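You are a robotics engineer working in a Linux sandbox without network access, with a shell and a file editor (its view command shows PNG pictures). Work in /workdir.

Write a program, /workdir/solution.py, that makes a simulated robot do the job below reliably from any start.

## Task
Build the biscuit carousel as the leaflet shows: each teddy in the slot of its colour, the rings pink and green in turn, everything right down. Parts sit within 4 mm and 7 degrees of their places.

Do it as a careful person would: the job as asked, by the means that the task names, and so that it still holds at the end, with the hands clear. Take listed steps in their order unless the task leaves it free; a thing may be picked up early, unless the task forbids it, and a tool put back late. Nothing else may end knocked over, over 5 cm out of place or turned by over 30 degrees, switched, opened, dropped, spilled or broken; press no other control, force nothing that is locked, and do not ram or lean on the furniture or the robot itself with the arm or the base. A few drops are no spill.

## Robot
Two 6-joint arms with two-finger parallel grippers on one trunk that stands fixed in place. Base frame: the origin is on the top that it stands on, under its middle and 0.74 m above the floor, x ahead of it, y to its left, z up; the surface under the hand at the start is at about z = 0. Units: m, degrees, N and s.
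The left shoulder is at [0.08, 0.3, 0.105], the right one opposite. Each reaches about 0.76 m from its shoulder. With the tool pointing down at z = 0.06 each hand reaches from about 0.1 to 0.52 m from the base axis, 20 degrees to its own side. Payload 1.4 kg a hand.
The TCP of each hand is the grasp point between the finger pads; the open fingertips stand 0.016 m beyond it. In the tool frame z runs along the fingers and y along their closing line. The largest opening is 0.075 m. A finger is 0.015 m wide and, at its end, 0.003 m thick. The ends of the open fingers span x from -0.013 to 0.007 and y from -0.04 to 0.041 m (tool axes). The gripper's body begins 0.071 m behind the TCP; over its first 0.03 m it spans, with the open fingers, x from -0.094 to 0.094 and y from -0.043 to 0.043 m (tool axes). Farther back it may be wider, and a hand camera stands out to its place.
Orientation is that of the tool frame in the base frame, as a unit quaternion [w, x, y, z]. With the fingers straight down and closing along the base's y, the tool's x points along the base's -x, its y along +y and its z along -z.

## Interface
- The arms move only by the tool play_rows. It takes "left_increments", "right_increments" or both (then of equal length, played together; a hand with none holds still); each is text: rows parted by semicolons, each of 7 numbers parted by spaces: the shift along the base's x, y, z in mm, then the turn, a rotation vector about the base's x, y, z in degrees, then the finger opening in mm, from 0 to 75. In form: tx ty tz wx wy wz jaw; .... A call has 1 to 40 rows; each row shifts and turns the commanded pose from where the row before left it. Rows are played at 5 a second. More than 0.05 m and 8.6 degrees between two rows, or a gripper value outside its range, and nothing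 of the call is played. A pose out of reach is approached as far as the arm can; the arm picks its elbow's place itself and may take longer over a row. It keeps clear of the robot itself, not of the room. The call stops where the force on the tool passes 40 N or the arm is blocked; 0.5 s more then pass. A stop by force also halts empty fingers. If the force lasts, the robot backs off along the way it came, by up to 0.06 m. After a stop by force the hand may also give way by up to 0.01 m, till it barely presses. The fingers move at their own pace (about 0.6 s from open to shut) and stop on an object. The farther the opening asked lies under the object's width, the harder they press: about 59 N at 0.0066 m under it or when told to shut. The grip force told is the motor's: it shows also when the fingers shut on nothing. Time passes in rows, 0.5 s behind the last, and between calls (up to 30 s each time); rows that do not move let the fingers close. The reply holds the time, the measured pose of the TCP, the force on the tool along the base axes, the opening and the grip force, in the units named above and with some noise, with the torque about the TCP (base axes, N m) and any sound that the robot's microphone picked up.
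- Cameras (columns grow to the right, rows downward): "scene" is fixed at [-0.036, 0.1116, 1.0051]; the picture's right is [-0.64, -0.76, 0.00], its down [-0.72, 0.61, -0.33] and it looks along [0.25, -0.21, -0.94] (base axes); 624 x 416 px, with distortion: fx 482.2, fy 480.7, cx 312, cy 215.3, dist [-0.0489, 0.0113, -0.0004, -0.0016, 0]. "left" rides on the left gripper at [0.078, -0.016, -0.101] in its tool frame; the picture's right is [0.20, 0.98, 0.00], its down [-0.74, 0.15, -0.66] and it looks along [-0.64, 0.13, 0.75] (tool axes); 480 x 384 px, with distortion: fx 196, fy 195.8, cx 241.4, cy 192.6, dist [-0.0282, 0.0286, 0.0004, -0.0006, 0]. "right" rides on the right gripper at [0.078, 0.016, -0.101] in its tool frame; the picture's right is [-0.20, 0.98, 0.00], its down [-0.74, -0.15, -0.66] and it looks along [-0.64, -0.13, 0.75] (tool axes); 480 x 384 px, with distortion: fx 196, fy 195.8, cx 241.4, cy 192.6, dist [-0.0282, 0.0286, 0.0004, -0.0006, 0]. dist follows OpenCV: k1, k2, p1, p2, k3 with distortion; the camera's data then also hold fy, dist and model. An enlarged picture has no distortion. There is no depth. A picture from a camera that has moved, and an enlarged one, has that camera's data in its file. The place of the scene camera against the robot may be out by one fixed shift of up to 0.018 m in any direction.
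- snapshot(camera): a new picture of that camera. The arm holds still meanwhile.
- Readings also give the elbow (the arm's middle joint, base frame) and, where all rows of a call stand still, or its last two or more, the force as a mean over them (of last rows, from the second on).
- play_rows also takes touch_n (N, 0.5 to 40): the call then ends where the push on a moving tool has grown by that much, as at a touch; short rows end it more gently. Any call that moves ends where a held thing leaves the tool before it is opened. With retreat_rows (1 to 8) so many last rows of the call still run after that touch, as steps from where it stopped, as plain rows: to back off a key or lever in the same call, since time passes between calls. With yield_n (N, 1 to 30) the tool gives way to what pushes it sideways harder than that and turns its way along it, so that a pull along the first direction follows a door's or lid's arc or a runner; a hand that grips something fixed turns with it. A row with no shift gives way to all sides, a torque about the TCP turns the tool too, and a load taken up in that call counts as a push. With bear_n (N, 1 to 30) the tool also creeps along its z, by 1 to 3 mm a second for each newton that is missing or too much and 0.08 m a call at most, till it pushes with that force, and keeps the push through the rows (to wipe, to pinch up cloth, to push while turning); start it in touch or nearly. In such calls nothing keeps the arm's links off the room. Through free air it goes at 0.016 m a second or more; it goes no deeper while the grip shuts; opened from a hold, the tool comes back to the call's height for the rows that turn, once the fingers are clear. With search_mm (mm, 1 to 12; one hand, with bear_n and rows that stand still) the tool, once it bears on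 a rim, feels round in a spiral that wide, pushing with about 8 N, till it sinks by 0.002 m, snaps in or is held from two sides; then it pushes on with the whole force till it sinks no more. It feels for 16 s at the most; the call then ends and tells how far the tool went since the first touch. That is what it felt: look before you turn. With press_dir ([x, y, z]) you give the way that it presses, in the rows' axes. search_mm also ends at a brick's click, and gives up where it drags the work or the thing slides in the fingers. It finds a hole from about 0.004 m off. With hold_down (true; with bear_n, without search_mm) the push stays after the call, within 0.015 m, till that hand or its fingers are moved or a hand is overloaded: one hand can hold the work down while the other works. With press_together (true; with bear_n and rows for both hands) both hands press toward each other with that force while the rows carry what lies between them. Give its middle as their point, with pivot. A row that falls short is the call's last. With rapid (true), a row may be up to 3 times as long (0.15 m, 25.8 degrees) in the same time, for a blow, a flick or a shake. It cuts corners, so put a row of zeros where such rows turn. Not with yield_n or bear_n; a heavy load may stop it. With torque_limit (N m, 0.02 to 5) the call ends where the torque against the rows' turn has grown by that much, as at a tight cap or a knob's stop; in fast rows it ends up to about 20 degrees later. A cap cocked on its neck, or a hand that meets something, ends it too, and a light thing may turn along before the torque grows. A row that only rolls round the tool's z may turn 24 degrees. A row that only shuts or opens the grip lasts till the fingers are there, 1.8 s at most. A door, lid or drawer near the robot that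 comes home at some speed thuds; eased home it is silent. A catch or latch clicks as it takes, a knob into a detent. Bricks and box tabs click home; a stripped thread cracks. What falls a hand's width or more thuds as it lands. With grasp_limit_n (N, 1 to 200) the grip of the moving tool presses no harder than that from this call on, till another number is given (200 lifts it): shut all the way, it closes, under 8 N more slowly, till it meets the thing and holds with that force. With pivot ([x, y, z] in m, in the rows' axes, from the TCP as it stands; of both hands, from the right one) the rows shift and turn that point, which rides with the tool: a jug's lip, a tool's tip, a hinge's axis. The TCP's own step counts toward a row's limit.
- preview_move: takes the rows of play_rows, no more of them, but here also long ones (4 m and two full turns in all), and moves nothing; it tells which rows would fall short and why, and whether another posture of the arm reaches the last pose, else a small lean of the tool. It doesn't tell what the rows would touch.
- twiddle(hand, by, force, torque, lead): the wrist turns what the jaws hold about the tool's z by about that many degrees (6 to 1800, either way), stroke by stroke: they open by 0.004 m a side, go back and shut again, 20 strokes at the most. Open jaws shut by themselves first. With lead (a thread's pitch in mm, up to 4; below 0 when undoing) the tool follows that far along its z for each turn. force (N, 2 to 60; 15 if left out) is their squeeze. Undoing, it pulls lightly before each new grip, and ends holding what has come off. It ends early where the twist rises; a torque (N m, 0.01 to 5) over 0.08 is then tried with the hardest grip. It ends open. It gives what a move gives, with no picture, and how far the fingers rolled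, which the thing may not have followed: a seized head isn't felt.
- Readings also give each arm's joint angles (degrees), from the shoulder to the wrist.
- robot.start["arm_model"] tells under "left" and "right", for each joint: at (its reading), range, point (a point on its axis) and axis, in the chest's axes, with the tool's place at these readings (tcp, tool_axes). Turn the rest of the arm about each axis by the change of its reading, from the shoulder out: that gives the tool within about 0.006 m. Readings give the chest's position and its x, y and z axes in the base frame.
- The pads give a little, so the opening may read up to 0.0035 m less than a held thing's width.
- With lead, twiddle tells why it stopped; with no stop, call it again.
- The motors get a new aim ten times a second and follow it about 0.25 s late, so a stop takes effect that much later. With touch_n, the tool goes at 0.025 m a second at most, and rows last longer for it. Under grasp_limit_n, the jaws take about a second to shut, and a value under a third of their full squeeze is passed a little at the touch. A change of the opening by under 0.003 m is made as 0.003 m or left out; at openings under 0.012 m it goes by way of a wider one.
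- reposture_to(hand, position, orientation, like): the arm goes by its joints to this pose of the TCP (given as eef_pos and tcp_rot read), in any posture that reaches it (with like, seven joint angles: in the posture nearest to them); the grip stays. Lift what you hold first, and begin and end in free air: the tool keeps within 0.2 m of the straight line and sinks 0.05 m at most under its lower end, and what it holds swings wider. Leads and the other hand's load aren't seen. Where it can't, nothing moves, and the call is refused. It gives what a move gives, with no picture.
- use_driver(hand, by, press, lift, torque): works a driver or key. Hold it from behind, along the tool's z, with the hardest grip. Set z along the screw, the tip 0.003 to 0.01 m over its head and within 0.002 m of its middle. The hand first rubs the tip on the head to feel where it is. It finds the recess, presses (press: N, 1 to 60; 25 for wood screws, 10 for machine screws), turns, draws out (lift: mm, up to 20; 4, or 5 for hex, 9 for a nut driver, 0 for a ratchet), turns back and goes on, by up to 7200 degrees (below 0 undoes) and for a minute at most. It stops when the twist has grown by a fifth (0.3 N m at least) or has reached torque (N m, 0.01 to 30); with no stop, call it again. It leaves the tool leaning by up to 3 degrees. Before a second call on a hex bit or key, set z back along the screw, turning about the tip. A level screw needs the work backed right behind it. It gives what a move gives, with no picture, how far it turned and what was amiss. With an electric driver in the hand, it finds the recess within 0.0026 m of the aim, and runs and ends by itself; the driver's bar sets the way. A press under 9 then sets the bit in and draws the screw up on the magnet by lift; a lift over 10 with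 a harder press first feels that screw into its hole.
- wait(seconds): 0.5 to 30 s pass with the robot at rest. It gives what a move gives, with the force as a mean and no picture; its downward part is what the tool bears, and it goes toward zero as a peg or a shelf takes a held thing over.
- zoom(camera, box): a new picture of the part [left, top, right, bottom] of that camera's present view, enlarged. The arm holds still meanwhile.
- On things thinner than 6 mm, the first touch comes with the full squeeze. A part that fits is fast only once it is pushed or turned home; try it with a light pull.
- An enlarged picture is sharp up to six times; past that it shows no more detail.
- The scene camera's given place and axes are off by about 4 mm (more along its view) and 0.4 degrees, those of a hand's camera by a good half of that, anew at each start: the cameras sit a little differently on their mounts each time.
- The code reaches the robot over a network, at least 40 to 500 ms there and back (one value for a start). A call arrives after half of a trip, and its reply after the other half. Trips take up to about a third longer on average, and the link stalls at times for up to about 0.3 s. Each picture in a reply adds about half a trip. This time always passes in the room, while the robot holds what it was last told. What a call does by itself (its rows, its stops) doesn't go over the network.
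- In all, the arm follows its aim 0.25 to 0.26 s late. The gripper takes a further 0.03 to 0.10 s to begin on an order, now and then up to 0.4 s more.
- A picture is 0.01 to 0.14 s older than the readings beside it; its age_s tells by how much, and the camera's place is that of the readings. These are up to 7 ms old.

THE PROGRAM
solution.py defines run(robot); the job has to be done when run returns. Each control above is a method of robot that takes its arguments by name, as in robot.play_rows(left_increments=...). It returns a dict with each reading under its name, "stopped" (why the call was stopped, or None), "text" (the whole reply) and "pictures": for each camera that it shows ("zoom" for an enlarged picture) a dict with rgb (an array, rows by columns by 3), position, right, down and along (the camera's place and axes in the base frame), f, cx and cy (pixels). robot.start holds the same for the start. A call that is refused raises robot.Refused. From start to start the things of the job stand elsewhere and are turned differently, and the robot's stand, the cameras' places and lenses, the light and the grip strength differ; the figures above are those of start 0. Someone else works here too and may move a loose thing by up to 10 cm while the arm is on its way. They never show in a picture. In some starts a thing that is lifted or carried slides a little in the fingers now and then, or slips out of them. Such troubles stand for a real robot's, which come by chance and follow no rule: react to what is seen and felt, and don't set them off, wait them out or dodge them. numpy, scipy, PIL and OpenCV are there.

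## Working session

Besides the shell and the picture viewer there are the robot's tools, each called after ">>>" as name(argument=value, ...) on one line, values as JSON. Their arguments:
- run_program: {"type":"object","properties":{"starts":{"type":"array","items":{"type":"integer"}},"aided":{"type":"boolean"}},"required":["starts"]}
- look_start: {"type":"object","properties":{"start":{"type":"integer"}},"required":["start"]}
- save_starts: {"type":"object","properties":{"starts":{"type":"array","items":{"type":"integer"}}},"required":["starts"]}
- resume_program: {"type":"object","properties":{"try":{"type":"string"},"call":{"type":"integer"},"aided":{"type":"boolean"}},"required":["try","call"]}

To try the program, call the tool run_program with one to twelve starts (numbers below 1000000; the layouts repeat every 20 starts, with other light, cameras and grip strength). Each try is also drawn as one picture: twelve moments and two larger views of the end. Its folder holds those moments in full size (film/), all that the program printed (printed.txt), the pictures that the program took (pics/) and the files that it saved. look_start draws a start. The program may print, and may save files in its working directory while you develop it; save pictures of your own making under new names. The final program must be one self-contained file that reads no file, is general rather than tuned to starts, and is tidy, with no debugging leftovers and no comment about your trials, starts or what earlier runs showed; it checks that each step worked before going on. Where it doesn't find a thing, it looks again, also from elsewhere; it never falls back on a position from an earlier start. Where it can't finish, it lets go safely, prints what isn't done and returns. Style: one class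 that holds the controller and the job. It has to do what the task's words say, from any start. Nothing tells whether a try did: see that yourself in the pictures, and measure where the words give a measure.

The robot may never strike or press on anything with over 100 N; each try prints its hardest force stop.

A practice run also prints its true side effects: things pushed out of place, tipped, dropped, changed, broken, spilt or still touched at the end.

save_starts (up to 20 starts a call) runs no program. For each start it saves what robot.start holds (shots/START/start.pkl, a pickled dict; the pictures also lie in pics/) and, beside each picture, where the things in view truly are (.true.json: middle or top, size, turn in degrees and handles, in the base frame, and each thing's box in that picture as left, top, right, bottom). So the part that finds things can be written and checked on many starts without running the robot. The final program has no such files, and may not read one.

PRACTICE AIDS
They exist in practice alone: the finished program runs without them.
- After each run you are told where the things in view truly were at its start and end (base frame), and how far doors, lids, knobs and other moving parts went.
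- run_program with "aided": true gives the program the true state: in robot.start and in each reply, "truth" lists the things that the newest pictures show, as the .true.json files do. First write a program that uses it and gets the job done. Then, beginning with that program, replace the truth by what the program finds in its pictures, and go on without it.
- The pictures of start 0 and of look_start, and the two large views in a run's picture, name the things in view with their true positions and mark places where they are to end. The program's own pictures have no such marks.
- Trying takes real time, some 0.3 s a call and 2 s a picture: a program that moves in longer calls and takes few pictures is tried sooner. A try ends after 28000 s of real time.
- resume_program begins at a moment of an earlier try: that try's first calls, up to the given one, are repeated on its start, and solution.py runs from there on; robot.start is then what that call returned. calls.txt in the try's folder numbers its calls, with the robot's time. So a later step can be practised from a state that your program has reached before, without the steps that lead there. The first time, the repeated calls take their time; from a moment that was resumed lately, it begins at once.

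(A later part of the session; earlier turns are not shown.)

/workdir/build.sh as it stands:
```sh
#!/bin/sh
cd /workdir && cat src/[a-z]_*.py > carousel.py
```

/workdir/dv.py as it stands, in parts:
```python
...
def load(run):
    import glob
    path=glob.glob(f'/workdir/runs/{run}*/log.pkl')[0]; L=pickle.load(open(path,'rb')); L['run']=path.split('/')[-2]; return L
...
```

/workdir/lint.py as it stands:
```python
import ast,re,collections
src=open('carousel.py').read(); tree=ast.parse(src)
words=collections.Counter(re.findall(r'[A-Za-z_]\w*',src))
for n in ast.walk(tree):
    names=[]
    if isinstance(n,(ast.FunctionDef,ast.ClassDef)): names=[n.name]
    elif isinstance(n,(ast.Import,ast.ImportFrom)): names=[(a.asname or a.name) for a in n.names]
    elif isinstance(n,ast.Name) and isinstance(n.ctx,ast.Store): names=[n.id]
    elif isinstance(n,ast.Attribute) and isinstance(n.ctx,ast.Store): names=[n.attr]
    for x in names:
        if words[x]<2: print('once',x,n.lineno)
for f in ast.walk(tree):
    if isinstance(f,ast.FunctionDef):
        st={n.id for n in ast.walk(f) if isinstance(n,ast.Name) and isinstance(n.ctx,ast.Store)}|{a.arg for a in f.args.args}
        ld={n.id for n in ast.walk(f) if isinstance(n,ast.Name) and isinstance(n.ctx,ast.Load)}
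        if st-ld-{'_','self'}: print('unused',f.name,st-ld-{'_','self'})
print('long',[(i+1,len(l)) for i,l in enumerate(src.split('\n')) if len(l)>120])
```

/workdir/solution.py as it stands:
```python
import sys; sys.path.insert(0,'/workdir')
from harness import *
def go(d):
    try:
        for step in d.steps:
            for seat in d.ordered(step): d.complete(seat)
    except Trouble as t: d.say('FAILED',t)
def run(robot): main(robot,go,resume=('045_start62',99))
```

View /workdir/runs/046_start62/film.png

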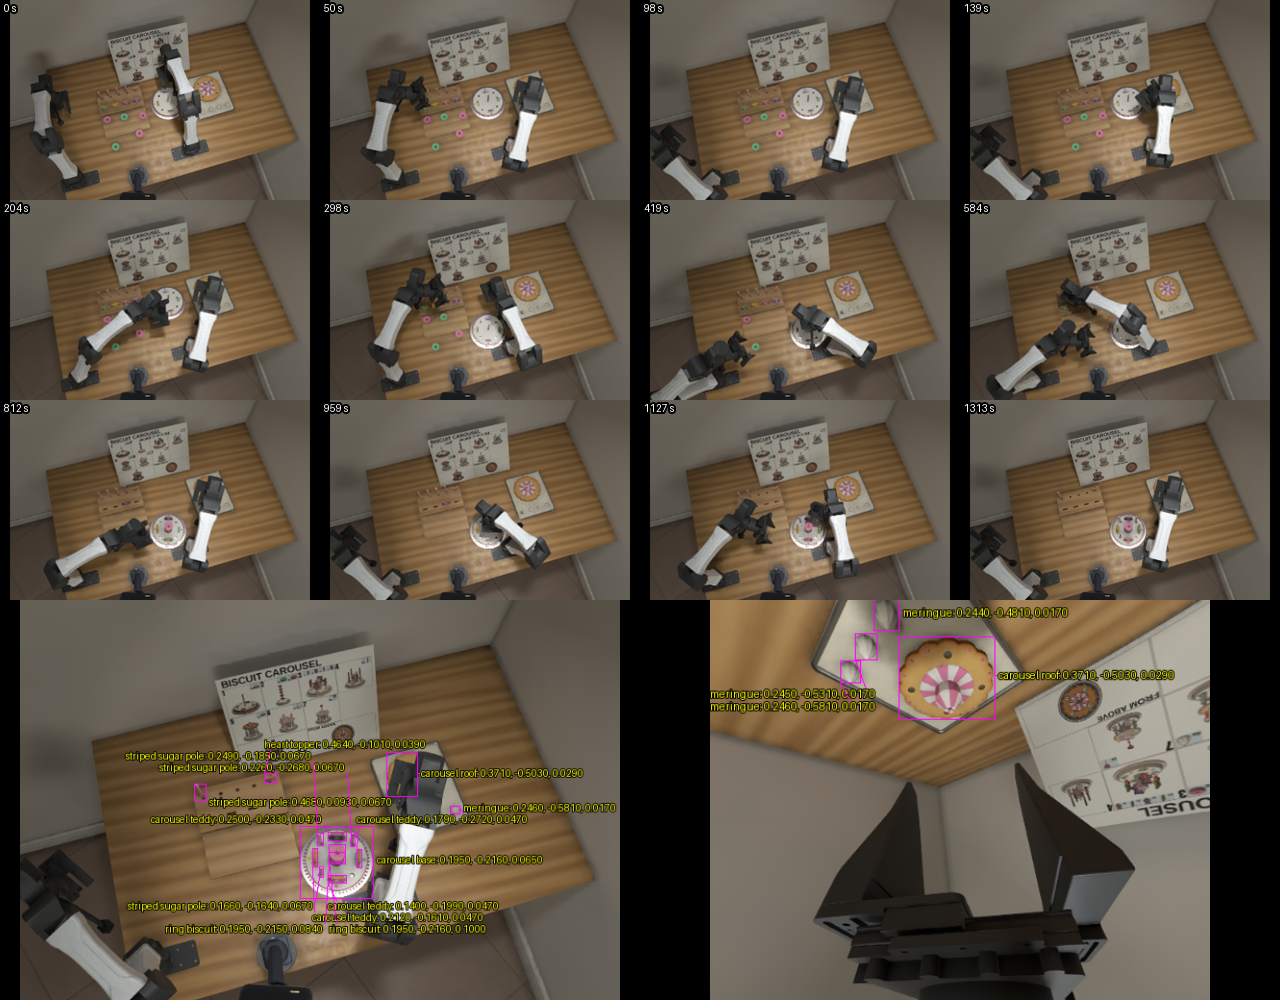

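```bash
cd /workdir; ./build.sh; python3 lint.py; mkdir -p src_047; cp src/*.py src_047/; cp carousel.py solution.py; head -30 solution.py; grep -n "open(\|pickle\|import" solution.py
```

```text
once run 1876
once __post_init__ 344
long []
"""Builds the biscuit carousel with a two-armed robot.

Every part is known as a painted mesh and is located by fitting its edges to the hand cameras'
pictures. The arms are calibrated on the carousel's base. One hand carries a part while the other
watches from the side. Lengths are in millimetres, and poses are 4 x 4 matrices in the base frame.
"""
from collections import Counter
from contextlib import suppress
from copy import copy
from dataclasses import dataclass, field, replace
from functools import lru_cache
from itertools import islice, product

import cv2
import numpy as np
from numpy.lib.stride_tricks import sliding_window_view
from scipy.optimize import least_squares
from scipy.sparse.csgraph import dijkstra
from scipy.spatial import ConvexHull
from scipy.spatial.distance import cdist
from scipy.spatial.transform import Rotation

# ---------------------------------------------------------------- poses

X, Y, Z = np.eye(3)


def pose(position=(0, 0, 0), rotation=np.eye(3)):
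    result = np.eye(4)
    result[:3, :3], result[:3, 3] = rotation, position
7:from collections import Counter
8:from contextlib import suppress
9:from copy import copy
10:from dataclasses import dataclass, field, replace
11:from functools import lru_cache
12:from itertools import islice, product
14:import cv2
15:import numpy as np
16:from numpy.lib.stride_tricks import sliding_window_view
17:from scipy.optimize import least_squares
18:from scipy.sparse.csgraph import dijkstra
19:from scipy.spatial import ConvexHull
20:from scipy.spatial.distance import cdist
21:from scipy.spatial.transform import Rotation
```

>>> run_program(starts=[100,101,102,103,104,105,106,107,108,109,110,111])

```text
start 100: the program ran to its end; ended at 1187 s after 703 calls; force stops 0; side effects: none; picture: runs/047_start100/film.png
truly, at the start (base frame, m): carousel base middle [0.342, -0.109, 0.065], turned -89.0 degrees; carousel teddy middle [0.351, 0.125, 0.042], turned -90.0 degrees; striped sugar pole middle [0.419, 0.248, 0.067], turned -90.0 degrees; meringue middle [0.22, -0.274, 0.017], turned -89.0 degrees; carousel teddy middle [0.351, 0.245, 0.042], turned -90.0 degrees; striped sugar pole middle [0.416, 0.203, 0.067], turned -90.0 degrees; meringue middle [0.221, -0.324, 0.017], turned -89.0 degrees; carousel teddy middle [0.351, 0.065, 0.042], turned -90.0 degrees; striped sugar pole middle [0.416, 0.155, 0.067], turned -90.0 degrees; carousel teddy middle [0.351, 0.185, 0.042], turned -90.0 degrees; striped sugar pole middle [0.416, 0.107, 0.067], turned -90.0 degrees; ring biscuit middle [0.239, 0.288, 0.014], turned -178.0 degrees; ring biscuit middle [0.281, 0.155, 0.016], turned -90.0 degrees; ring biscuit middle [0.279, 0.061, 0.016], turned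 14.0 degrees; ring biscuit middle [0.069, 0.151, 0.008], turned -159.0 degrees; ring biscuit middle [0.156, -0.043, 0.008], turned 44.0 degrees
truly, at the end (base frame, m): carousel base middle [0.341, -0.108, 0.065], turned -89.0 degrees; carousel teddy middle [0.282, -0.11, 0.047], turned -89.0 degrees; striped sugar pole middle [0.297, -0.067, 0.067], turned -131.0 degrees; meringue middle [0.299, -0.068, 0.129], turned -16.0 degrees; carousel teddy middle [0.343, -0.165, 0.047], turned 1.0 degrees; striped sugar pole middle [0.382, -0.064, 0.067], turned -125.0 degrees; meringue middle [0.3, -0.152, 0.129], turned 19.0 degrees; striped sugar pole middle [0.299, -0.151, 0.067], turned -115.0 degrees; meringue middle [0.383, -0.065, 0.129], turned 34.0 degrees; carousel teddy middle [0.34, -0.049, 0.047], turned 1.0 degrees; striped sugar pole middle [0.384, -0.149, 0.067], turned -83.0 degrees; meringue middle [0.385, -0.149, 0.129], turned -13.0 degrees; carousel roof middle [0.342, -0.108, 0.133], turned -89.0 degrees; heart topper middle [0.341, -0.107, 0.172], turned -89.0 degrees; lined tin middle [0.31, -0.347, 0.005], turned -89.0 degrees; peg board middle [0.316, 0.155, 0.012], turned -90.0 degrees
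The carousel is built.

start 101: the program ran to its end; ended at 1390 s after 842 calls; force stops 0; side effects: none; picture: runs/047_start101/film.png
truly, at the start (base frame, m): carousel base middle [0.368, -0.104, 0.065], turned -92.0 degrees; carousel teddy middle [0.401, 0.125, 0.042], turned -90.0 degrees; striped sugar pole middle [0.466, 0.251, 0.067], turned -90.0 degrees; meringue middle [0.268, -0.263, 0.017], turned -94.0 degrees; carousel teddy middle [0.401, 0.245, 0.042], turned -90.0 degrees; striped sugar pole middle [0.466, 0.203, 0.067], turned -90.0 degrees; meringue middle [0.264, -0.313, 0.017], turned -94.0 degrees; carousel teddy middle [0.401, 0.065, 0.042], turned -90.0 degrees; striped sugar pole middle [0.466, 0.155, 0.067], turned -90.0 degrees; meringue middle [0.26, -0.363, 0.017], turned -94.0 degrees; carousel teddy middle [0.401, 0.185, 0.042], turned -90.0 degrees; striped sugar pole middle [0.466, 0.107, 0.067], turned -90.0 degrees; ring biscuit middle [0.295, 0.272, 0.016], turned 142.0 degrees; ring biscuit middle [0.331, 0.155, 0.016], turned -90.0 degrees; ring biscuit middle [0.331, 0.073, 0.016], turned -90.0 degrees; ring biscuit middle [0.174, 0.253, 0.008], turned 7.0 degrees
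truly, at the end (base frame, m): carousel base middle [0.367, -0.105, 0.065], turned -91.0 degrees; carousel teddy middle [0.309, -0.104, 0.047], turned -92.0 degrees; striped sugar pole middle [0.411, -0.064, 0.067], turned -122.0 degrees; meringue middle [0.409, -0.149, 0.129], turned 175.0 degrees; carousel teddy middle [0.366, -0.163, 0.047], turned -1.0 degrees; striped sugar pole middle [0.326, -0.062, 0.067], turned -127.0 degrees; meringue middle [0.324, -0.146, 0.129], turned -66.0 degrees; carousel teddy middle [0.425, -0.106, 0.047], turned -93.0 degrees; striped sugar pole middle [0.324, -0.147, 0.067], turned -109.0 degrees; meringue middle [0.328, -0.061, 0.129], turned -161.0 degrees; carousel teddy middle [0.368, -0.047, 0.047], turned -1.0 degrees; striped sugar pole middle [0.409, -0.148, 0.067], turned -106.0 degrees; meringue middle [0.412, -0.066, 0.129], turned 20.0 degrees; ring biscuit middle [0.367, -0.105, 0.1], turned 172.0 degrees; ring biscuit middle [0.367, -0.106, 0.052], turned -142.0 degrees; carousel roof middle [0.368, -0.105, 0.133], turned -93.0 degrees
Trying again: the red pole does not go in.
The carousel is built.

start 102: the program ran to its end; ended at 1585 s after 781 calls; force stops 0; side effects: none; picture: runs/047_start102/film.png
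truly, at the start (base frame, m): carousel base middle [0.352, -0.26, 0.065], turned -92.0 degrees; carousel teddy middle [0.401, -0.034, 0.042], turned -91.0 degrees; striped sugar pole middle [0.468, 0.091, 0.067], turned -91.0 degrees; meringue middle [0.243, -0.431, 0.017], turned -89.0 degrees; carousel teddy middle [0.403, 0.086, 0.042], turned -91.0 degrees; striped sugar pole middle [0.467, 0.043, 0.067], turned -91.0 degrees; meringue middle [0.244, -0.481, 0.017], turned -89.0 degrees; carousel teddy middle [0.401, -0.094, 0.042], turned -91.0 degrees; striped sugar pole middle [0.467, -0.005, 0.067], turned -91.0 degrees; meringue middle [0.245, -0.531, 0.017], turned -89.0 degrees; carousel teddy middle [0.402, 0.026, 0.042], turned -91.0 degrees; striped sugar pole middle [0.466, -0.053, 0.067], turned -91.0 degrees; meringue middle [0.246, -0.581, 0.017], turned -89.0 degrees; ring biscuit middle [0.342, 0.089, 0.016], turned -10.0 degrees; ring biscuit middle [0.332, -0.003, 0.016], turned -91.0 degrees; ring biscuit middle [0.311, -0.104, 0.016], turned -86.0 degrees
truly, at the end (base frame, m): carousel base middle [0.351, -0.259, 0.065], turned -92.0 degrees; carousel teddy middle [0.293, -0.257, 0.047], turned -93.0 degrees; striped sugar pole middle [0.307, -0.3, 0.067], turned -129.0 degrees; meringue middle [0.308, -0.299, 0.129], turned -63.0 degrees; carousel teddy middle [0.349, -0.317, 0.047], turned 179.0 degrees; striped sugar pole middle [0.311, -0.215, 0.067], turned -117.0 degrees; meringue middle [0.311, -0.216, 0.129], turned -17.0 degrees; meringue middle [0.391, -0.303, 0.129], turned -32.0 degrees; meringue middle [0.396, -0.219, 0.129], turned -1.0 degrees; ring biscuit middle [0.351, -0.259, 0.068], turned 3.0 degrees; carousel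 roof middle [0.352, -0.258, 0.133], turned -93.0 degrees; heart topper middle [0.353, -0.258, 0.172], turned -92.0 degrees; lined tin middle [0.333, -0.504, 0.005], turned -89.0 degrees; carousel leaflet middle [0.615, -0.237, 0.133], turned -90.0 degrees
Trying again: the pink ring is not where it was.
Trying again: the red pole does not go in.
The carousel is built.

start 103: the program ran to its end; ended at 1305 s after 739 calls; force stops 0; side effects: none; picture: runs/047_start103/film.png
truly, at the start (base frame, m): carousel base middle [0.301, -0.105, 0.065], turned -84.0 degrees; carousel teddy middle [0.348, 0.131, 0.042], turned -89.0 degrees; striped sugar pole middle [0.412, 0.257, 0.067], turned -89.0 degrees; meringue middle [0.22, -0.271, 0.017], turned -90.0 degrees; carousel teddy middle [0.347, 0.251, 0.042], turned -89.0 degrees; striped sugar pole middle [0.412, 0.209, 0.067], turned -89.0 degrees; meringue middle [0.22, -0.321, 0.017], turned -90.0 degrees; carousel teddy middle [0.348, 0.071, 0.042], turned -89.0 degrees; striped sugar pole middle [0.412, 0.161, 0.067], turned -89.0 degrees; meringue middle [0.22, -0.371, 0.017], turned -90.0 degrees; carousel teddy middle [0.347, 0.191, 0.042], turned -89.0 degrees; striped sugar pole middle [0.413, 0.113, 0.067], turned -89.0 degrees; meringue middle [0.22, -0.421, 0.017], turned -90.0 degrees; ring biscuit middle [0.291, 0.27, 0.016], turned -26.0 degrees; ring biscuit middle [0.277, 0.16, 0.016], turned -89.0 degrees; ring biscuit middle [0.261, 0.045, 0.016], turned -7.0 degrees
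truly, at the end (base frame, m): carousel base middle [0.301, -0.105, 0.065], turned -84.0 degrees; carousel teddy middle [0.243, -0.112, 0.047], turned -84.0 degrees; striped sugar pole middle [0.349, -0.14, 0.067], turned -140.0 degrees; meringue middle [0.268, -0.154, 0.129], turned -154.0 degrees; carousel teddy middle [0.307, -0.163, 0.047], turned -174.0 degrees; striped sugar pole middle [0.336, -0.057, 0.067], turned -132.0 degrees; meringue middle [0.251, -0.073, 0.129], turned -139.0 degrees; carousel teddy middle [0.359, -0.099, 0.047], turned -84.0 degrees; striped sugar pole middle [0.265, -0.153, 0.067], turned -123.0 degrees; meringue middle [0.333, -0.056, 0.129], turned 41.0 degrees; carousel teddy middle [0.295, -0.048, 0.047], turned 6.0 degrees; striped sugar pole middle [0.252, -0.07, 0.067], turned -117.0 degrees; meringue middle [0.35, -0.137, 0.129], turned -5.0 degrees; ring biscuit middle [0.301, -0.104, 0.1], turned -75.0 degrees; carousel roof middle [0.301, -0.105, 0.133], turned -78.0 degrees; heart topper middle [0.3, -0.103, 0.172], turned -77.0 degrees
Trying again: the pink ring is not where it was.
Trying again: there is no clear way for the right arm.
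The carousel is built.

start 104: the program ran to its end; ended at 1123 s after 700 calls; force stops 0; side effects: none; picture: runs/047_start104/film.png
truly, at the start (base frame, m): carousel base middle [0.364, -0.054, 0.065], turned -89.0 degrees; carousel teddy middle [0.401, 0.175, 0.042], turned -90.0 degrees; striped sugar pole middle [0.466, 0.301, 0.067], turned -90.0 degrees; meringue middle [0.267, -0.217, 0.017], turned -87.0 degrees; carousel teddy middle [0.401, 0.295, 0.042], turned -90.0 degrees; striped sugar pole middle [0.466, 0.253, 0.067], turned -90.0 degrees; meringue middle [0.27, -0.267, 0.017], turned -87.0 degrees; carousel teddy middle [0.401, 0.115, 0.042], turned -90.0 degrees; striped sugar pole middle [0.466, 0.205, 0.067], turned -90.0 degrees; meringue middle [0.272, -0.317, 0.017], turned -87.0 degrees; carousel teddy middle [0.401, 0.235, 0.042], turned -90.0 degrees; striped sugar pole middle [0.466, 0.157, 0.067], turned -90.0 degrees; meringue middle [0.275, -0.367, 0.017], turned -87.0 degrees; ring biscuit middle [0.315, 0.315, 0.016], turned 150.0 degrees; ring biscuit middle [0.331, 0.205, 0.016], turned -90.0 degrees; ring biscuit middle [0.331, 0.123, 0.016], turned -90.0 degrees
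truly, at the end (base frame, m): carousel base middle [0.364, -0.054, 0.065], turned -89.0 degrees; carousel teddy middle [0.306, -0.055, 0.047], turned -90.0 degrees; striped sugar pole middle [0.405, -0.011, 0.067], turned -142.0 degrees; meringue middle [0.405, -0.01, 0.129], turned -144.0 degrees; carousel teddy middle [0.364, -0.109, 0.047], turned -179.0 degrees; striped sugar pole middle [0.408, -0.095, 0.067], turned -127.0 degrees; meringue middle [0.326, -0.101, 0.129], turned 10.0 degrees; carousel teddy middle [0.422, -0.053, 0.047], turned -88.0 degrees; striped sugar pole middle [0.323, -0.099, 0.067], turned -129.0 degrees; meringue middle [0.32, -0.015, 0.129], turned -84.0 degrees; carousel teddy middle [0.364, 0.004, 0.047], turned 1.0 degrees; striped sugar pole middle [0.32, -0.014, 0.067], turned -110.0 degrees; meringue middle [0.41, -0.094, 0.129], turned -30.0 degrees; ring biscuit middle [0.364, -0.055, 0.068], turned 107.0 degrees; ring biscuit middle [0.364, -0.055, 0.052], turned -134.0 degrees; ring biscuit middle [0.364, -0.055, 0.1], turned -133.0 degrees
Trying again: the pale meringue is not where it was.
The carousel is built.

start 105: the program ran to its end; ended at 1227 s after 729 calls; force stops 0; side effects: none; picture: runs/047_start105/film.png
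truly, at the start (base frame, m): carousel base middle [0.352, 0.008, 0.065], turned -90.0 degrees; carousel teddy middle [0.401, 0.225, 0.042], turned -90.0 degrees; striped sugar pole middle [0.466, 0.351, 0.067], turned -90.0 degrees; meringue middle [0.275, -0.152, 0.017], turned -94.0 degrees; carousel teddy middle [0.401, 0.345, 0.042], turned -90.0 degrees; striped sugar pole middle [0.466, 0.303, 0.067], turned -90.0 degrees; meringue middle [0.271, -0.202, 0.017], turned -94.0 degrees; carousel teddy middle [0.401, 0.165, 0.042], turned -90.0 degrees; striped sugar pole middle [0.466, 0.255, 0.067], turned -90.0 degrees; meringue middle [0.267, -0.252, 0.017], turned -94.0 degrees; carousel teddy middle [0.401, 0.285, 0.042], turned -90.0 degrees; striped sugar pole middle [0.466, 0.207, 0.067], turned -90.0 degrees; meringue middle [0.263, -0.302, 0.017], turned -94.0 degrees; ring biscuit middle [0.331, 0.337, 0.016], turned -90.0 degrees; ring biscuit middle [0.331, 0.255, 0.016], turned -90.0 degrees; ring biscuit middle [0.331, 0.173, 0.016], turned -90.0 degrees
truly, at the end (base frame, m): carousel base middle [0.351, 0.007, 0.065], turned -90.0 degrees; carousel teddy middle [0.293, 0.007, 0.047], turned -89.0 degrees; striped sugar pole middle [0.307, -0.033, 0.067], turned -137.0 degrees; meringue middle [0.399, 0.046, 0.129], turned -129.0 degrees; carousel teddy middle [0.351, -0.051, 0.047], turned 179.0 degrees; striped sugar pole middle [0.311, 0.052, 0.067], turned -144.0 degrees; meringue middle [0.39, -0.039, 0.129], turned -73.0 degrees; carousel teddy middle [0.409, 0.007, 0.047], turned -90.0 degrees; striped sugar pole middle [0.396, 0.048, 0.067], turned -136.0 degrees; meringue middle [0.314, 0.053, 0.129], turned -9.0 degrees; carousel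 teddy middle [0.351, 0.066, 0.047], turned 0.0 degrees; striped sugar pole middle [0.392, -0.037, 0.067], turned -122.0 degrees; meringue middle [0.306, -0.031, 0.129], turned -40.0 degrees; ring biscuit middle [0.351, 0.006, 0.068], turned -135.0 degrees; ring biscuit middle [0.351, 0.007, 0.052], turned -135.0 degrees; ring biscuit middle [0.351, 0.007, 0.1], turned -136.0 degrees
Trying again: the pale meringue is not where it was.
The carousel is built.

start 106: the program ran to its end; ended at 1186 s after 738 calls; force stops 0; side effects: none; picture: runs/047_start106/film.png
truly, at the start (base frame, m): carousel base middle [0.358, -0.052, 0.065], turned -95.0 degrees; carousel teddy middle [0.401, 0.175, 0.042], turned -90.0 degrees; striped sugar pole middle [0.466, 0.301, 0.067], turned -90.0 degrees; meringue middle [0.267, -0.222, 0.017], turned -93.0 degrees; carousel teddy middle [0.401, 0.295, 0.042], turned -90.0 degrees; striped sugar pole middle [0.466, 0.253, 0.067], turned -90.0 degrees; meringue middle [0.265, -0.272, 0.017], turned -93.0 degrees; carousel teddy middle [0.401, 0.115, 0.042], turned -90.0 degrees; striped sugar pole middle [0.466, 0.205, 0.067], turned -90.0 degrees; meringue middle [0.262, -0.322, 0.017], turned -93.0 degrees; carousel teddy middle [0.401, 0.235, 0.042], turned -90.0 degrees; striped sugar pole middle [0.466, 0.157, 0.067], turned -90.0 degrees; meringue middle [0.259, -0.372, 0.017], turned -93.0 degrees; ring biscuit middle [0.331, 0.287, 0.016], turned -90.0 degrees; ring biscuit middle [0.331, 0.205, 0.016], turned -90.0 degrees; ring biscuit middle [0.333, 0.101, 0.016], turned 30.0 degrees
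truly, at the end (base frame, m): carousel base middle [0.358, -0.051, 0.065], turned -95.0 degrees; carousel teddy middle [0.3, -0.047, 0.047], turned -95.0 degrees; striped sugar pole middle [0.395, -0.098, 0.067], turned -137.0 degrees; meringue middle [0.406, -0.016, 0.129], turned -131.0 degrees; carousel teddy middle [0.353, -0.109, 0.047], turned 175.0 degrees; striped sugar pole middle [0.405, -0.015, 0.067], turned -139.0 degrees; meringue middle [0.324, -0.003, 0.129], turned -75.0 degrees; carousel teddy middle [0.415, -0.057, 0.047], turned -96.0 degrees; striped sugar pole middle [0.321, -0.004, 0.067], turned -136.0 degrees; meringue middle [0.309, -0.086, 0.129], turned -43.0 degrees; carousel teddy middle [0.362, 0.007, 0.047], turned -4.0 degrees; striped sugar pole middle [0.311, -0.088, 0.067], turned -125.0 degrees; meringue middle [0.392, -0.099, 0.129], turned -29.0 degrees; ring biscuit middle [0.357, -0.052, 0.068], turned -140.0 degrees; ring biscuit middle [0.357, -0.052, 0.052], turned -140.0 degrees; ring biscuit middle [0.358, -0.051, 0.036], turned -19.0 degrees
Trying again: the right arm did not get where it was sent.
Trying again: the yellow teddy does not sit in its seat.
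The carousel is built.

start 107: the program ran to its end; ended at 1287 s after 725 calls; force stops 0; side effects: none; picture: runs/047_start107/film.png
truly, at the start (base frame, m): carousel base middle [0.307, -0.137, 0.065], turned -90.0 degrees; carousel teddy middle [0.351, 0.075, 0.042], turned -90.0 degrees; striped sugar pole middle [0.416, 0.201, 0.067], turned -90.0 degrees; meringue middle [0.23, -0.31, 0.017], turned -90.0 degrees; carousel teddy middle [0.351, 0.195, 0.042], turned -90.0 degrees; striped sugar pole middle [0.416, 0.153, 0.067], turned -90.0 degrees; carousel teddy middle [0.351, 0.015, 0.042], turned -90.0 degrees; striped sugar pole middle [0.416, 0.105, 0.067], turned -90.0 degrees; meringue middle [0.23, -0.41, 0.017], turned -90.0 degrees; carousel teddy middle [0.351, 0.135, 0.042], turned -90.0 degrees; striped sugar pole middle [0.416, 0.057, 0.067], turned -90.0 degrees; meringue middle [0.229, -0.46, 0.017], turned -90.0 degrees; ring biscuit middle [0.349, 0.301, 0.008], turned 128.0 degrees; ring biscuit middle [0.281, 0.105, 0.016], turned -90.0 degrees; ring biscuit middle [0.281, 0.023, 0.016], turned -90.0 degrees; ring biscuit middle [0.136, 0.179, 0.008], turned -121.0 degrees
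truly, at the end (base frame, m): carousel base middle [0.307, -0.136, 0.065], turned -90.0 degrees; carousel teddy middle [0.249, -0.136, 0.047], turned -91.0 degrees; striped sugar pole middle [0.351, -0.096, 0.067], turned -127.0 degrees; meringue middle [0.269, -0.091, 0.129], turned 39.0 degrees; carousel teddy middle [0.307, -0.194, 0.047], turned 0.0 degrees; striped sugar pole middle [0.266, -0.092, 0.067], turned -125.0 degrees; meringue middle [0.261, -0.175, 0.129], turned -127.0 degrees; striped sugar pole middle [0.262, -0.177, 0.067], turned -113.0 degrees; meringue middle [0.353, -0.099, 0.129], turned 25.0 degrees; carousel teddy middle [0.307, -0.078, 0.047], turned -1.0 degrees; meringue middle [0.344, -0.182, 0.129], turned -50.0 degrees; ring biscuit middle [0.307, -0.137, 0.1], turned 67.0 degrees; carousel roof middle [0.307, -0.137, 0.133], turned -6.0 degrees; heart topper middle [0.306, -0.137, 0.172], turned -97.0 degrees; lined tin middle [0.318, -0.385, 0.005], turned -90.0 degrees; peg board middle [0.315, 0.105, 0.012], turned -90.0 degrees
Trying again: the pink ring is not where it was.
The carousel is built.

start 108: the program ran to its end; ended at 1205 s after 719 calls; force stops 0; side effects: none; picture: runs/047_start108/film.png
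truly, at the start (base frame, m): carousel base middle [0.349, 0.044, 0.065], turned -89.0 degrees; carousel teddy middle [0.353, 0.275, 0.042], turned -88.0 degrees; striped sugar pole middle [0.414, 0.403, 0.067], turned -88.0 degrees; meringue middle [0.223, -0.109, 0.017], turned -90.0 degrees; carousel teddy middle [0.35, 0.395, 0.042], turned -88.0 degrees; striped sugar pole middle [0.416, 0.355, 0.067], turned -88.0 degrees; meringue middle [0.223, -0.159, 0.017], turned -90.0 degrees; carousel teddy middle [0.355, 0.215, 0.042], turned -88.0 degrees; striped sugar pole middle [0.417, 0.307, 0.067], turned -88.0 degrees; meringue middle [0.223, -0.209, 0.017], turned -90.0 degrees; carousel teddy middle [0.351, 0.335, 0.042], turned -88.0 degrees; striped sugar pole middle [0.418, 0.256, 0.067], turned -88.0 degrees; meringue middle [0.223, -0.259, 0.017], turned -90.0 degrees; ring biscuit middle [0.28, 0.385, 0.016], turned -88.0 degrees; ring biscuit middle [0.282, 0.303, 0.016], turned -88.0 degrees; ring biscuit middle [0.273, 0.197, 0.016], turned 20.0 degrees
truly, at the end (base frame, m): carousel base middle [0.349, 0.044, 0.065], turned -89.0 degrees; carousel teddy middle [0.29, 0.043, 0.047], turned -89.0 degrees; striped sugar pole middle [0.305, 0.085, 0.067], turned -149.0 degrees; meringue middle [0.388, 0.002, 0.129], turned -60.0 degrees; carousel teddy middle [0.349, -0.014, 0.047], turned 180.0 degrees; striped sugar pole middle [0.306, 0.001, 0.067], turned -147.0 degrees; meringue middle [0.39, 0.085, 0.129], turned -2.0 degrees; carousel teddy middle [0.406, 0.045, 0.047], turned -88.0 degrees; striped sugar pole middle [0.39, 0.086, 0.067], turned -128.0 degrees; meringue middle [0.305, 0.002, 0.129], turned -137.0 degrees; carousel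 teddy middle [0.347, 0.102, 0.047], turned -179.0 degrees; striped sugar pole middle [0.39, 0.001, 0.067], turned -131.0 degrees; meringue middle [0.305, 0.086, 0.129], turned -62.0 degrees; ring biscuit middle [0.348, 0.044, 0.068], turned -132.0 degrees; ring biscuit middle [0.348, 0.044, 0.084], turned -132.0 degrees; ring biscuit middle [0.349, 0.044, 0.036], turned 7.0 degrees
The carousel is built.

start 109: the program ran to its end; ended at 1430 s after 881 calls; force stops 0; side effects: none; picture: runs/047_start109/film.png
truly, at the start (base frame, m): carousel base middle [0.283, -0.158, 0.065], turned -84.0 degrees; carousel teddy middle [0.351, 0.075, 0.042], turned -90.0 degrees; striped sugar pole middle [0.416, 0.201, 0.067], turned -90.0 degrees; meringue middle [0.217, -0.332, 0.017], turned -87.0 degrees; carousel teddy middle [0.351, 0.195, 0.042], turned -90.0 degrees; striped sugar pole middle [0.416, 0.153, 0.067], turned -90.0 degrees; carousel teddy middle [0.351, 0.015, 0.042], turned -90.0 degrees; striped sugar pole middle [0.416, 0.105, 0.067], turned -90.0 degrees; meringue middle [0.222, -0.432, 0.017], turned -87.0 degrees; carousel teddy middle [0.351, 0.135, 0.042], turned -90.0 degrees; striped sugar pole middle [0.416, 0.057, 0.067], turned -90.0 degrees; meringue middle [0.224, -0.482, 0.017], turned -87.0 degrees; ring biscuit middle [0.281, 0.187, 0.016], turned -90.0 degrees; ring biscuit middle [0.281, 0.105, 0.016], turned -90.0 degrees; ring biscuit middle [0.281, 0.023, 0.016], turned -90.0 degrees; ring biscuit middle [0.201, 0.142, 0.016], turned 29.0 degrees
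truly, at the end (base frame, m): carousel base middle [0.218, -0.152, 0.065], turned -83.0 degrees; striped sugar pole middle [0.255, -0.105, 0.067], turned -145.0 degrees; meringue middle [0.171, -0.116, 0.129], turned -48.0 degrees; carousel teddy middle [0.225, -0.209, 0.047], turned -174.0 degrees; striped sugar pole middle [0.17, -0.115, 0.067], turned -147.0 degrees; meringue middle [0.184, -0.2, 0.129], turned 29.0 degrees; carousel teddy middle [0.275, -0.144, 0.047], turned -83.0 degrees; striped sugar pole middle [0.182, -0.2, 0.067], turned -129.0 degrees; meringue middle [0.253, -0.105, 0.129], turned 27.0 degrees; carousel teddy middle [0.211, -0.094, 0.047], turned 7.0 degrees; meringue middle [0.265, -0.187, 0.129], turned -33.0 degrees; carousel roof middle [0.218, -0.152, 0.133], turned 9.0 degrees; heart topper middle [0.218, -0.151, 0.172], turned -80.0 degrees; lined tin middle [0.309, -0.403, 0.005], turned -87.0 degrees; peg board middle [0.316, 0.105, 0.012], turned -90.0 degrees; carousel leaflet middle [0.572, -0.146, 0.133], turned -92.0 degrees
Trying again: the base is not where it was.
Trying again: the base is not where it was.
Trying again: the green teddy is not to be seen in the fingers.
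Trying again: the green teddy is not to be seen in the fingers.
Trying again: the green teddy is not to be seen in the fingers.
Trying again: the green teddy lies otherwise in the fingers than planned.
The carousel is built.

start 110: the program ran to its end; ended at 1223 s after 712 calls; force stops 0; side effects: none; picture: runs/047_start110/film.png
truly, at the start (base frame, m): carousel base middle [0.38, -0.056, 0.065], turned -89.0 degrees; carousel teddy middle [0.401, 0.175, 0.042], turned -90.0 degrees; striped sugar pole middle [0.466, 0.301, 0.067], turned -90.0 degrees; meringue middle [0.243, -0.22, 0.017], turned -88.0 degrees; carousel teddy middle [0.401, 0.295, 0.042], turned -90.0 degrees; striped sugar pole middle [0.466, 0.253, 0.067], turned -90.0 degrees; meringue middle [0.244, -0.27, 0.017], turned -88.0 degrees; carousel teddy middle [0.401, 0.115, 0.042], turned -90.0 degrees; striped sugar pole middle [0.466, 0.205, 0.067], turned -90.0 degrees; meringue middle [0.246, -0.32, 0.017], turned -88.0 degrees; carousel teddy middle [0.401, 0.235, 0.042], turned -90.0 degrees; striped sugar pole middle [0.466, 0.157, 0.067], turned -90.0 degrees; meringue middle [0.247, -0.37, 0.017], turned -88.0 degrees; ring biscuit middle [0.332, 0.389, 0.008], turned 47.0 degrees; ring biscuit middle [0.331, 0.205, 0.016], turned -90.0 degrees; ring biscuit middle [0.331, 0.123, 0.016], turned -90.0 degrees
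truly, at the end (base frame, m): carousel base middle [0.379, -0.056, 0.065], turned -89.0 degrees; carousel teddy middle [0.322, -0.057, 0.047], turned -89.0 degrees; striped sugar pole middle [0.424, -0.096, 0.067], turned -130.0 degrees; meringue middle [0.416, -0.011, 0.129], turned -141.0 degrees; carousel teddy middle [0.381, -0.114, 0.047], turned 0.0 degrees; striped sugar pole middle [0.419, -0.011, 0.067], turned -135.0 degrees; meringue middle [0.332, -0.02, 0.129], turned -21.0 degrees; carousel teddy middle [0.438, -0.054, 0.047], turned -89.0 degrees; striped sugar pole middle [0.34, -0.101, 0.067], turned -118.0 degrees; meringue middle [0.342, -0.104, 0.129], turned 22.0 degrees; carousel teddy middle [0.379, 0.003, 0.047], turned 1.0 degrees; striped sugar pole middle [0.334, -0.017, 0.067], turned -118.0 degrees; meringue middle [0.427, -0.093, 0.129], turned -6.0 degrees; ring biscuit middle [0.38, -0.055, 0.1], turned -11.0 degrees; ring biscuit middle [0.38, -0.056, 0.052], turned -134.0 degrees; ring biscuit middle [0.38, -0.057, 0.068], turned -134.0 degrees
Trying again: the green ring is not where it was.
The carousel is built.

start 111: the program ran to its end; ended at 1259 s after 787 calls; force stops 0; side effects: none; picture: runs/047_start111/film.png
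truly, at the start (base frame, m): carousel base middle [0.33, -0.104, 0.065], turned -96.0 degrees; carousel teddy middle [0.401, 0.125, 0.042], turned -90.0 degrees; striped sugar pole middle [0.466, 0.251, 0.067], turned -90.0 degrees; meringue middle [0.278, -0.275, 0.017], turned -90.0 degrees; carousel teddy middle [0.401, 0.245, 0.042], turned -90.0 degrees; striped sugar pole middle [0.466, 0.203, 0.067], turned -90.0 degrees; meringue middle [0.278, -0.325, 0.017], turned -90.0 degrees; carousel teddy middle [0.401, 0.065, 0.042], turned -90.0 degrees; striped sugar pole middle [0.466, 0.155, 0.067], turned -90.0 degrees; meringue middle [0.278, -0.375, 0.017], turned -90.0 degrees; carousel teddy middle [0.401, 0.185, 0.042], turned -90.0 degrees; striped sugar pole middle [0.466, 0.107, 0.067], turned -90.0 degrees; meringue middle [0.278, -0.425, 0.017], turned -90.0 degrees; ring biscuit middle [0.331, 0.237, 0.016], turned -90.0 degrees; ring biscuit middle [0.331, 0.155, 0.016], turned -90.0 degrees; ring biscuit middle [0.331, 0.073, 0.016], turned -90.0 degrees
truly, at the end (base frame, m): carousel base middle [0.329, -0.104, 0.065], turned -96.0 degrees; carousel teddy middle [0.271, -0.097, 0.047], turned -96.0 degrees; striped sugar pole middle [0.373, -0.066, 0.067], turned -141.0 degrees; meringue middle [0.285, -0.146, 0.129], turned -62.0 degrees; carousel teddy middle [0.323, -0.162, 0.047], turned -6.0 degrees; striped sugar pole middle [0.368, -0.15, 0.067], turned -129.0 degrees; meringue middle [0.287, -0.062, 0.129], turned 84.0 degrees; striped sugar pole middle [0.289, -0.06, 0.067], turned -122.0 degrees; meringue middle [0.37, -0.148, 0.129], turned -33.0 degrees; carousel teddy middle [0.336, -0.047, 0.047], turned -7.0 degrees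; striped sugar pole middle [0.284, -0.144, 0.067], turned -122.0 degrees; meringue middle [0.371, -0.064, 0.129], turned 27.0 degrees; ring biscuit middle [0.329, -0.105, 0.1], turned -140.0 degrees; ring biscuit middle [0.329, -0.105, 0.084], turned -140.0 degrees; carousel roof middle [0.328, -0.105, 0.133], turned -1.0 degrees; heart topper middle [0.329, -0.105, 0.172], turned -91.0 degrees
Trying again: the pale meringue does not sit in its seat.
Trying again: the right arm stopped: stopped in row 3 (right hand): the held thing left the tool; the commanded pose is now the measured one.
The carousel is built.
```

```bash
cd /workdir; ls runs/047_start105; cat > tw.py <<'E'
import pickle,sys,numpy as np
for s in sys.argv[1:]:
    L=pickle.load(open(f'runs/{s}/log.pkl','rb')); print('==',s); last=None; base=None
    for v in L['views']:
        T=v['truth'] or []
        for t in T:
            if 'base' in t['name']: base=t
        if base is None: continue
        c=np.array(base['centre'][:2])*1000; yaw=base['yaw']
        def tang(t):
            d=np.array(t['centre'][:2])*1000-c; a=(np.degrees(np.arctan2(d[1],d[0]))-yaw)%90-45
            return round(np.radians(a)*60,1),round(np.hypot(*d)-60,1)
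        roof=[t for t in T if 'roof' in t['name'] and np.hypot(*(np.array(t['centre'][:2])*1000-c))<20]
        poles=[tang(t) for t in T if 'pole' in t['name'] and np.hypot(*(np.array(t['centre'][:2])*1000-c))<80 and t['centre'][2]<0.07]
        if roof:
            k=((roof[0]['yaw']-yaw+45)%90-45,roof[0]['centre'][2],v['tag'])
            if k!=last: print(v['n'],'t%.0f'%max([e['r'].get('time_s',0) for e in L['log'][:v['n']]]),k,'poles',[float(p[0]) for p in poles])
            last=k
E
python3 tw.py 045_start58 045_start63 045_start73 045_start56 045_start66 | cut -c1-130 | head -90
```

```text
calls.txt
film
film.png
pics
printed.txt
solution.py
== 045_start58
== 045_start63
== 045_start73
== 045_start56
== 045_start66
```

```bash
cd /workdir; cat > tw.py <<'E'
import pickle,sys,numpy as np
for s in sys.argv[1:]:
    L=pickle.load(open(f'runs/{s}/log.pkl','rb')); print('==',s); last=None; base=None; P={}
    for v in L['views']:
        T=v['truth'] or []
        for t in T:
            if 'base' in t['name']: base=t
        if base is None: continue
        c=np.array(base['centre'][:2])*1000; yaw=base['yaw']
        for t in T:
            d=np.array(t['centre'][:2])*1000-c
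            if 'pole' in t['name'] and np.hypot(*d)<80 and t['centre'][2]<0.07:
                a=(np.degrees(np.arctan2(d[1],d[0]))-yaw)%360
                P[int(a//90)]='%+d/%+d/t%s'%(round(np.radians(a%90-45)*60),round(np.hypot(*d)-60),t['tilt'])
        k=(v['tag'],tuple(sorted(P.items())))
        if len(P)==4 and k!=last and v['tag'] in('pink roof','pale meringue','pink heart'): print(v['n'],v['tag'],*[P[i] for i in range(4)])
        last=k
E
python3 tw.py 045_start58 045_start63 045_start73 | cut -c1-130 | head -70; for s in 58 63 73; do echo == $s; grep -n "roof" runs/045_start$s/dev.txt | grep -v stock | cut -c1-200 | tail -6; done
```

```text
== 045_start58
520 pink roof +0/+0/t0 +0/+0/t0 +0/+0/t0 +1/+0/t0
553 pale meringue +0/+0/t0 +0/+0/t0 +0/+0/t0 +1/+0/t0
588 pale meringue +3/+0/t4 +3/+0/t4 +3/+0/t3 +3/+0/t3
628 pale meringue +3/+0/t4 +3/+0/t4 +3/+0/t4 +3/+0/t3
659 pale meringue +3/+0/t4 +3/+0/t4 +3/+0/t4 +4/+1/t3
663 pale meringue +1/+0/t2 +2/+0/t3 +2/+0/t1 +1/+0/t1
695 pale meringue +0/+0/t1 +2/+0/t3 +1/-1/t1 +1/+0/t1
696 pale meringue +1/+0/t1 +2/+0/t3 +1/-1/t1 +1/+0/t1
699 pale meringue +4/+1/t4 +3/+0/t4 +3/-1/t4 +5/+0/t4
705 pink heart +4/+1/t4 +3/+0/t4 +3/-1/t4 +5/+0/t4
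730 pink heart +4/+1/t4 +3/+0/t4 +3/-1/t3 +5/+0/t4
== 045_start63
527 pink roof +2/-1/t3 +1/+3/t3 +0/-1/t0 +1/+0/t0
551 pink roof +0/+0/t0 +0/+0/t0 +1/+0/t0 +1/+0/t0
561 pale meringue +0/+0/t0 +0/+0/t0 +1/+0/t0 +1/+0/t0
591 pale meringue +4/+0/t3 +2/+0/t3 +2/+0/t2 +3/-1/t3
629 pale meringue +4/+0/t3 +3/-1/t3 +2/+0/t3 +4/+0/t3
664 pale meringue +4/+0/t3 +3/-1/t3 +2/+0/t3 +3/+1/t3
668 pale meringue +4/+0/t3 +3/-1/t3 +2/+0/t3 +2/+0/t3
704 pale meringue +4/+0/t3 +3/-1/t3 +2/+0/t3 +2/+0/t2
708 pale meringue +4/+0/t3 +3/-1/t3 +3/-1/t4 +4/+0/t4
714 pink heart +4/+0/t3 +3/-1/t3 +3/-1/t4 +4/+0/t4
734 pink heart +4/+0/t3 +2/-1/t3 +3/-1/t4 +4/+0/t3
== 045_start73
570 pink roof +0/+0/t0 +0/-1/t0 +1/-1/t0 +1/-2/t3
591 pink roof +0/+0/t0 +0/-1/t0 +1/-1/t0 +1/+1/t0
600 pale meringue +0/+0/t0 +0/-1/t0 +1/-1/t0 +1/+1/t0
632 pale meringue -2/+1/t2 -2/+0/t3 -3/-1/t4 -2/-1/t3
664 pale meringue -2/+0/t3 -2/+0/t3 -3/-1/t4 -2/-1/t3
754 pink heart -2/+0/t3 -2/+0/t3 -3/-1/t4 -2/-1/t3
== 58
328:[522 t979]  locate v202 roof like 0.94 [ 404.8 -299.9   28.5] moved [-0.2  0.7  0.1 -0.1  0.   0.1] 
329:[525 t983]  locate v203 roof like 0.95 [ 404.2 -299.3   28.6] moved [-0.5  0.6  0.1  0.1 -0.1  0.1] 
331:[531 t995]  sight v204 roof 0.83/379 0.70/81; part [-0.2 -0.3  0.8 -0.  -0.1 -0. ] base [-0.4 -0.7 -1.  -0.4  0.2 -0.2] 
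334:[534 t998]  sight v206 roof 0.84/382 0.72/78; part [ 0.3 -0.2 -0.5 -0.1 -0.1 -0.1] base [-0.8 -0.  -0.2 -0.1  0.3 -0.2] 
345:[545 t1010]  sight v208 roof 0.85/377 0.79/76; part [ 0.6 -0.3 -0.3  0.1  0.5 -0. ] base [-1.  -0.2 -0.8 -0.4  0.3 -0.1] 
347:[549 t1015]  sight v210 roof 0.93/406 0.73/62; part [-0.8 -0.3 -1.4 -0.1  0.2 -0.2] base [-0.8 -0.4 -1.  -0.1  0.1 -0. ] 
== 63
314:[529 t1006]  locate v205 roof like 0.93 [ 347.5 -345.6   28.3] moved [ 0.1  0.5  0.1 -0.1 -0.   0.1] 
315:[532 t1010]  locate v206 roof like 0.94 [ 347.2 -346.2   28.3] moved [-0.3 -0.5 -0.   0.  -0.1 -0.1] 
317:[538 t1021]  sight v207 roof 0.87/382 0.77/101; part [-1.1 -0.2  0.3  0.  -0.  -0.3] base [-0.1  0.1 -0.5 -0.3  0.4 -0. ] 
320:[541 t1023]  sight v209 roof 0.87/387 0.75/97; part [ 0.1 -0.3 -0.1  0.1  0.1  0.1] base [-0.3  0.3 -0.6 -0.4  0.4 -0.1] 
331:[552 t1035]  sight v211 roof 0.87/384 0.77/78; part [ 0.4 -0.6  0.1  0.  -0.7  0.1] base [-0.8  0.8 -0.6 -0.2  0.5 -0.1] 
333:[556 t1039]  sight v213 roof 0.92/408 0.73/62; part [-0.2 -0.5 -1.  -0.1  0.3 -0.1] base [-0.9  0.5 -0.4 -0.2  0.5 -0.2] 
== 73
331:[572 t1229]  locate v212 roof like 0.93 [ 335.1 -346.4   27.4] moved [-0.2  0.1  0.5  0.  -0.1 -0. ] 
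332:[575 t1233]  locate v213 roof like 0.93 [ 335.4 -346.    27.1] moved [ 0.3  0.4 -0.2  0.  -0.1  0. ] 
334:[581 t1247]  sight v214 roof 0.88/369 0.75/103; part [-2.4 -0.4  1.7  0.2 -0.  -0. ] base [-1.9  2.  -0.7 -0.3 -0.1  0.1] 
337:[584 t1250]  sight v216 roof 0.87/371 0.74/109; part [-0.3  0.3 -0.4 -0.1 -0.1  0.1] base [-1.5  1.4 -1.3  0.   0.4  0.1] 
345:[592 t1260]  sight v218 roof 0.85/362 0.79/96; part [-0.2  0.2 -0.6 -0.  -0.1 -0. ] base [-1.7  1.7 -1.1 -0.1  0.1  0.1] 
347:[596 t1264]  sight v220 roof 0.89/405 0.72/64; part [-1.1  0.6 -1.7 -0.1  0.3  0.1] base [-2.9  1.3 -0.7 -0.1  0.3  0.2] 
```

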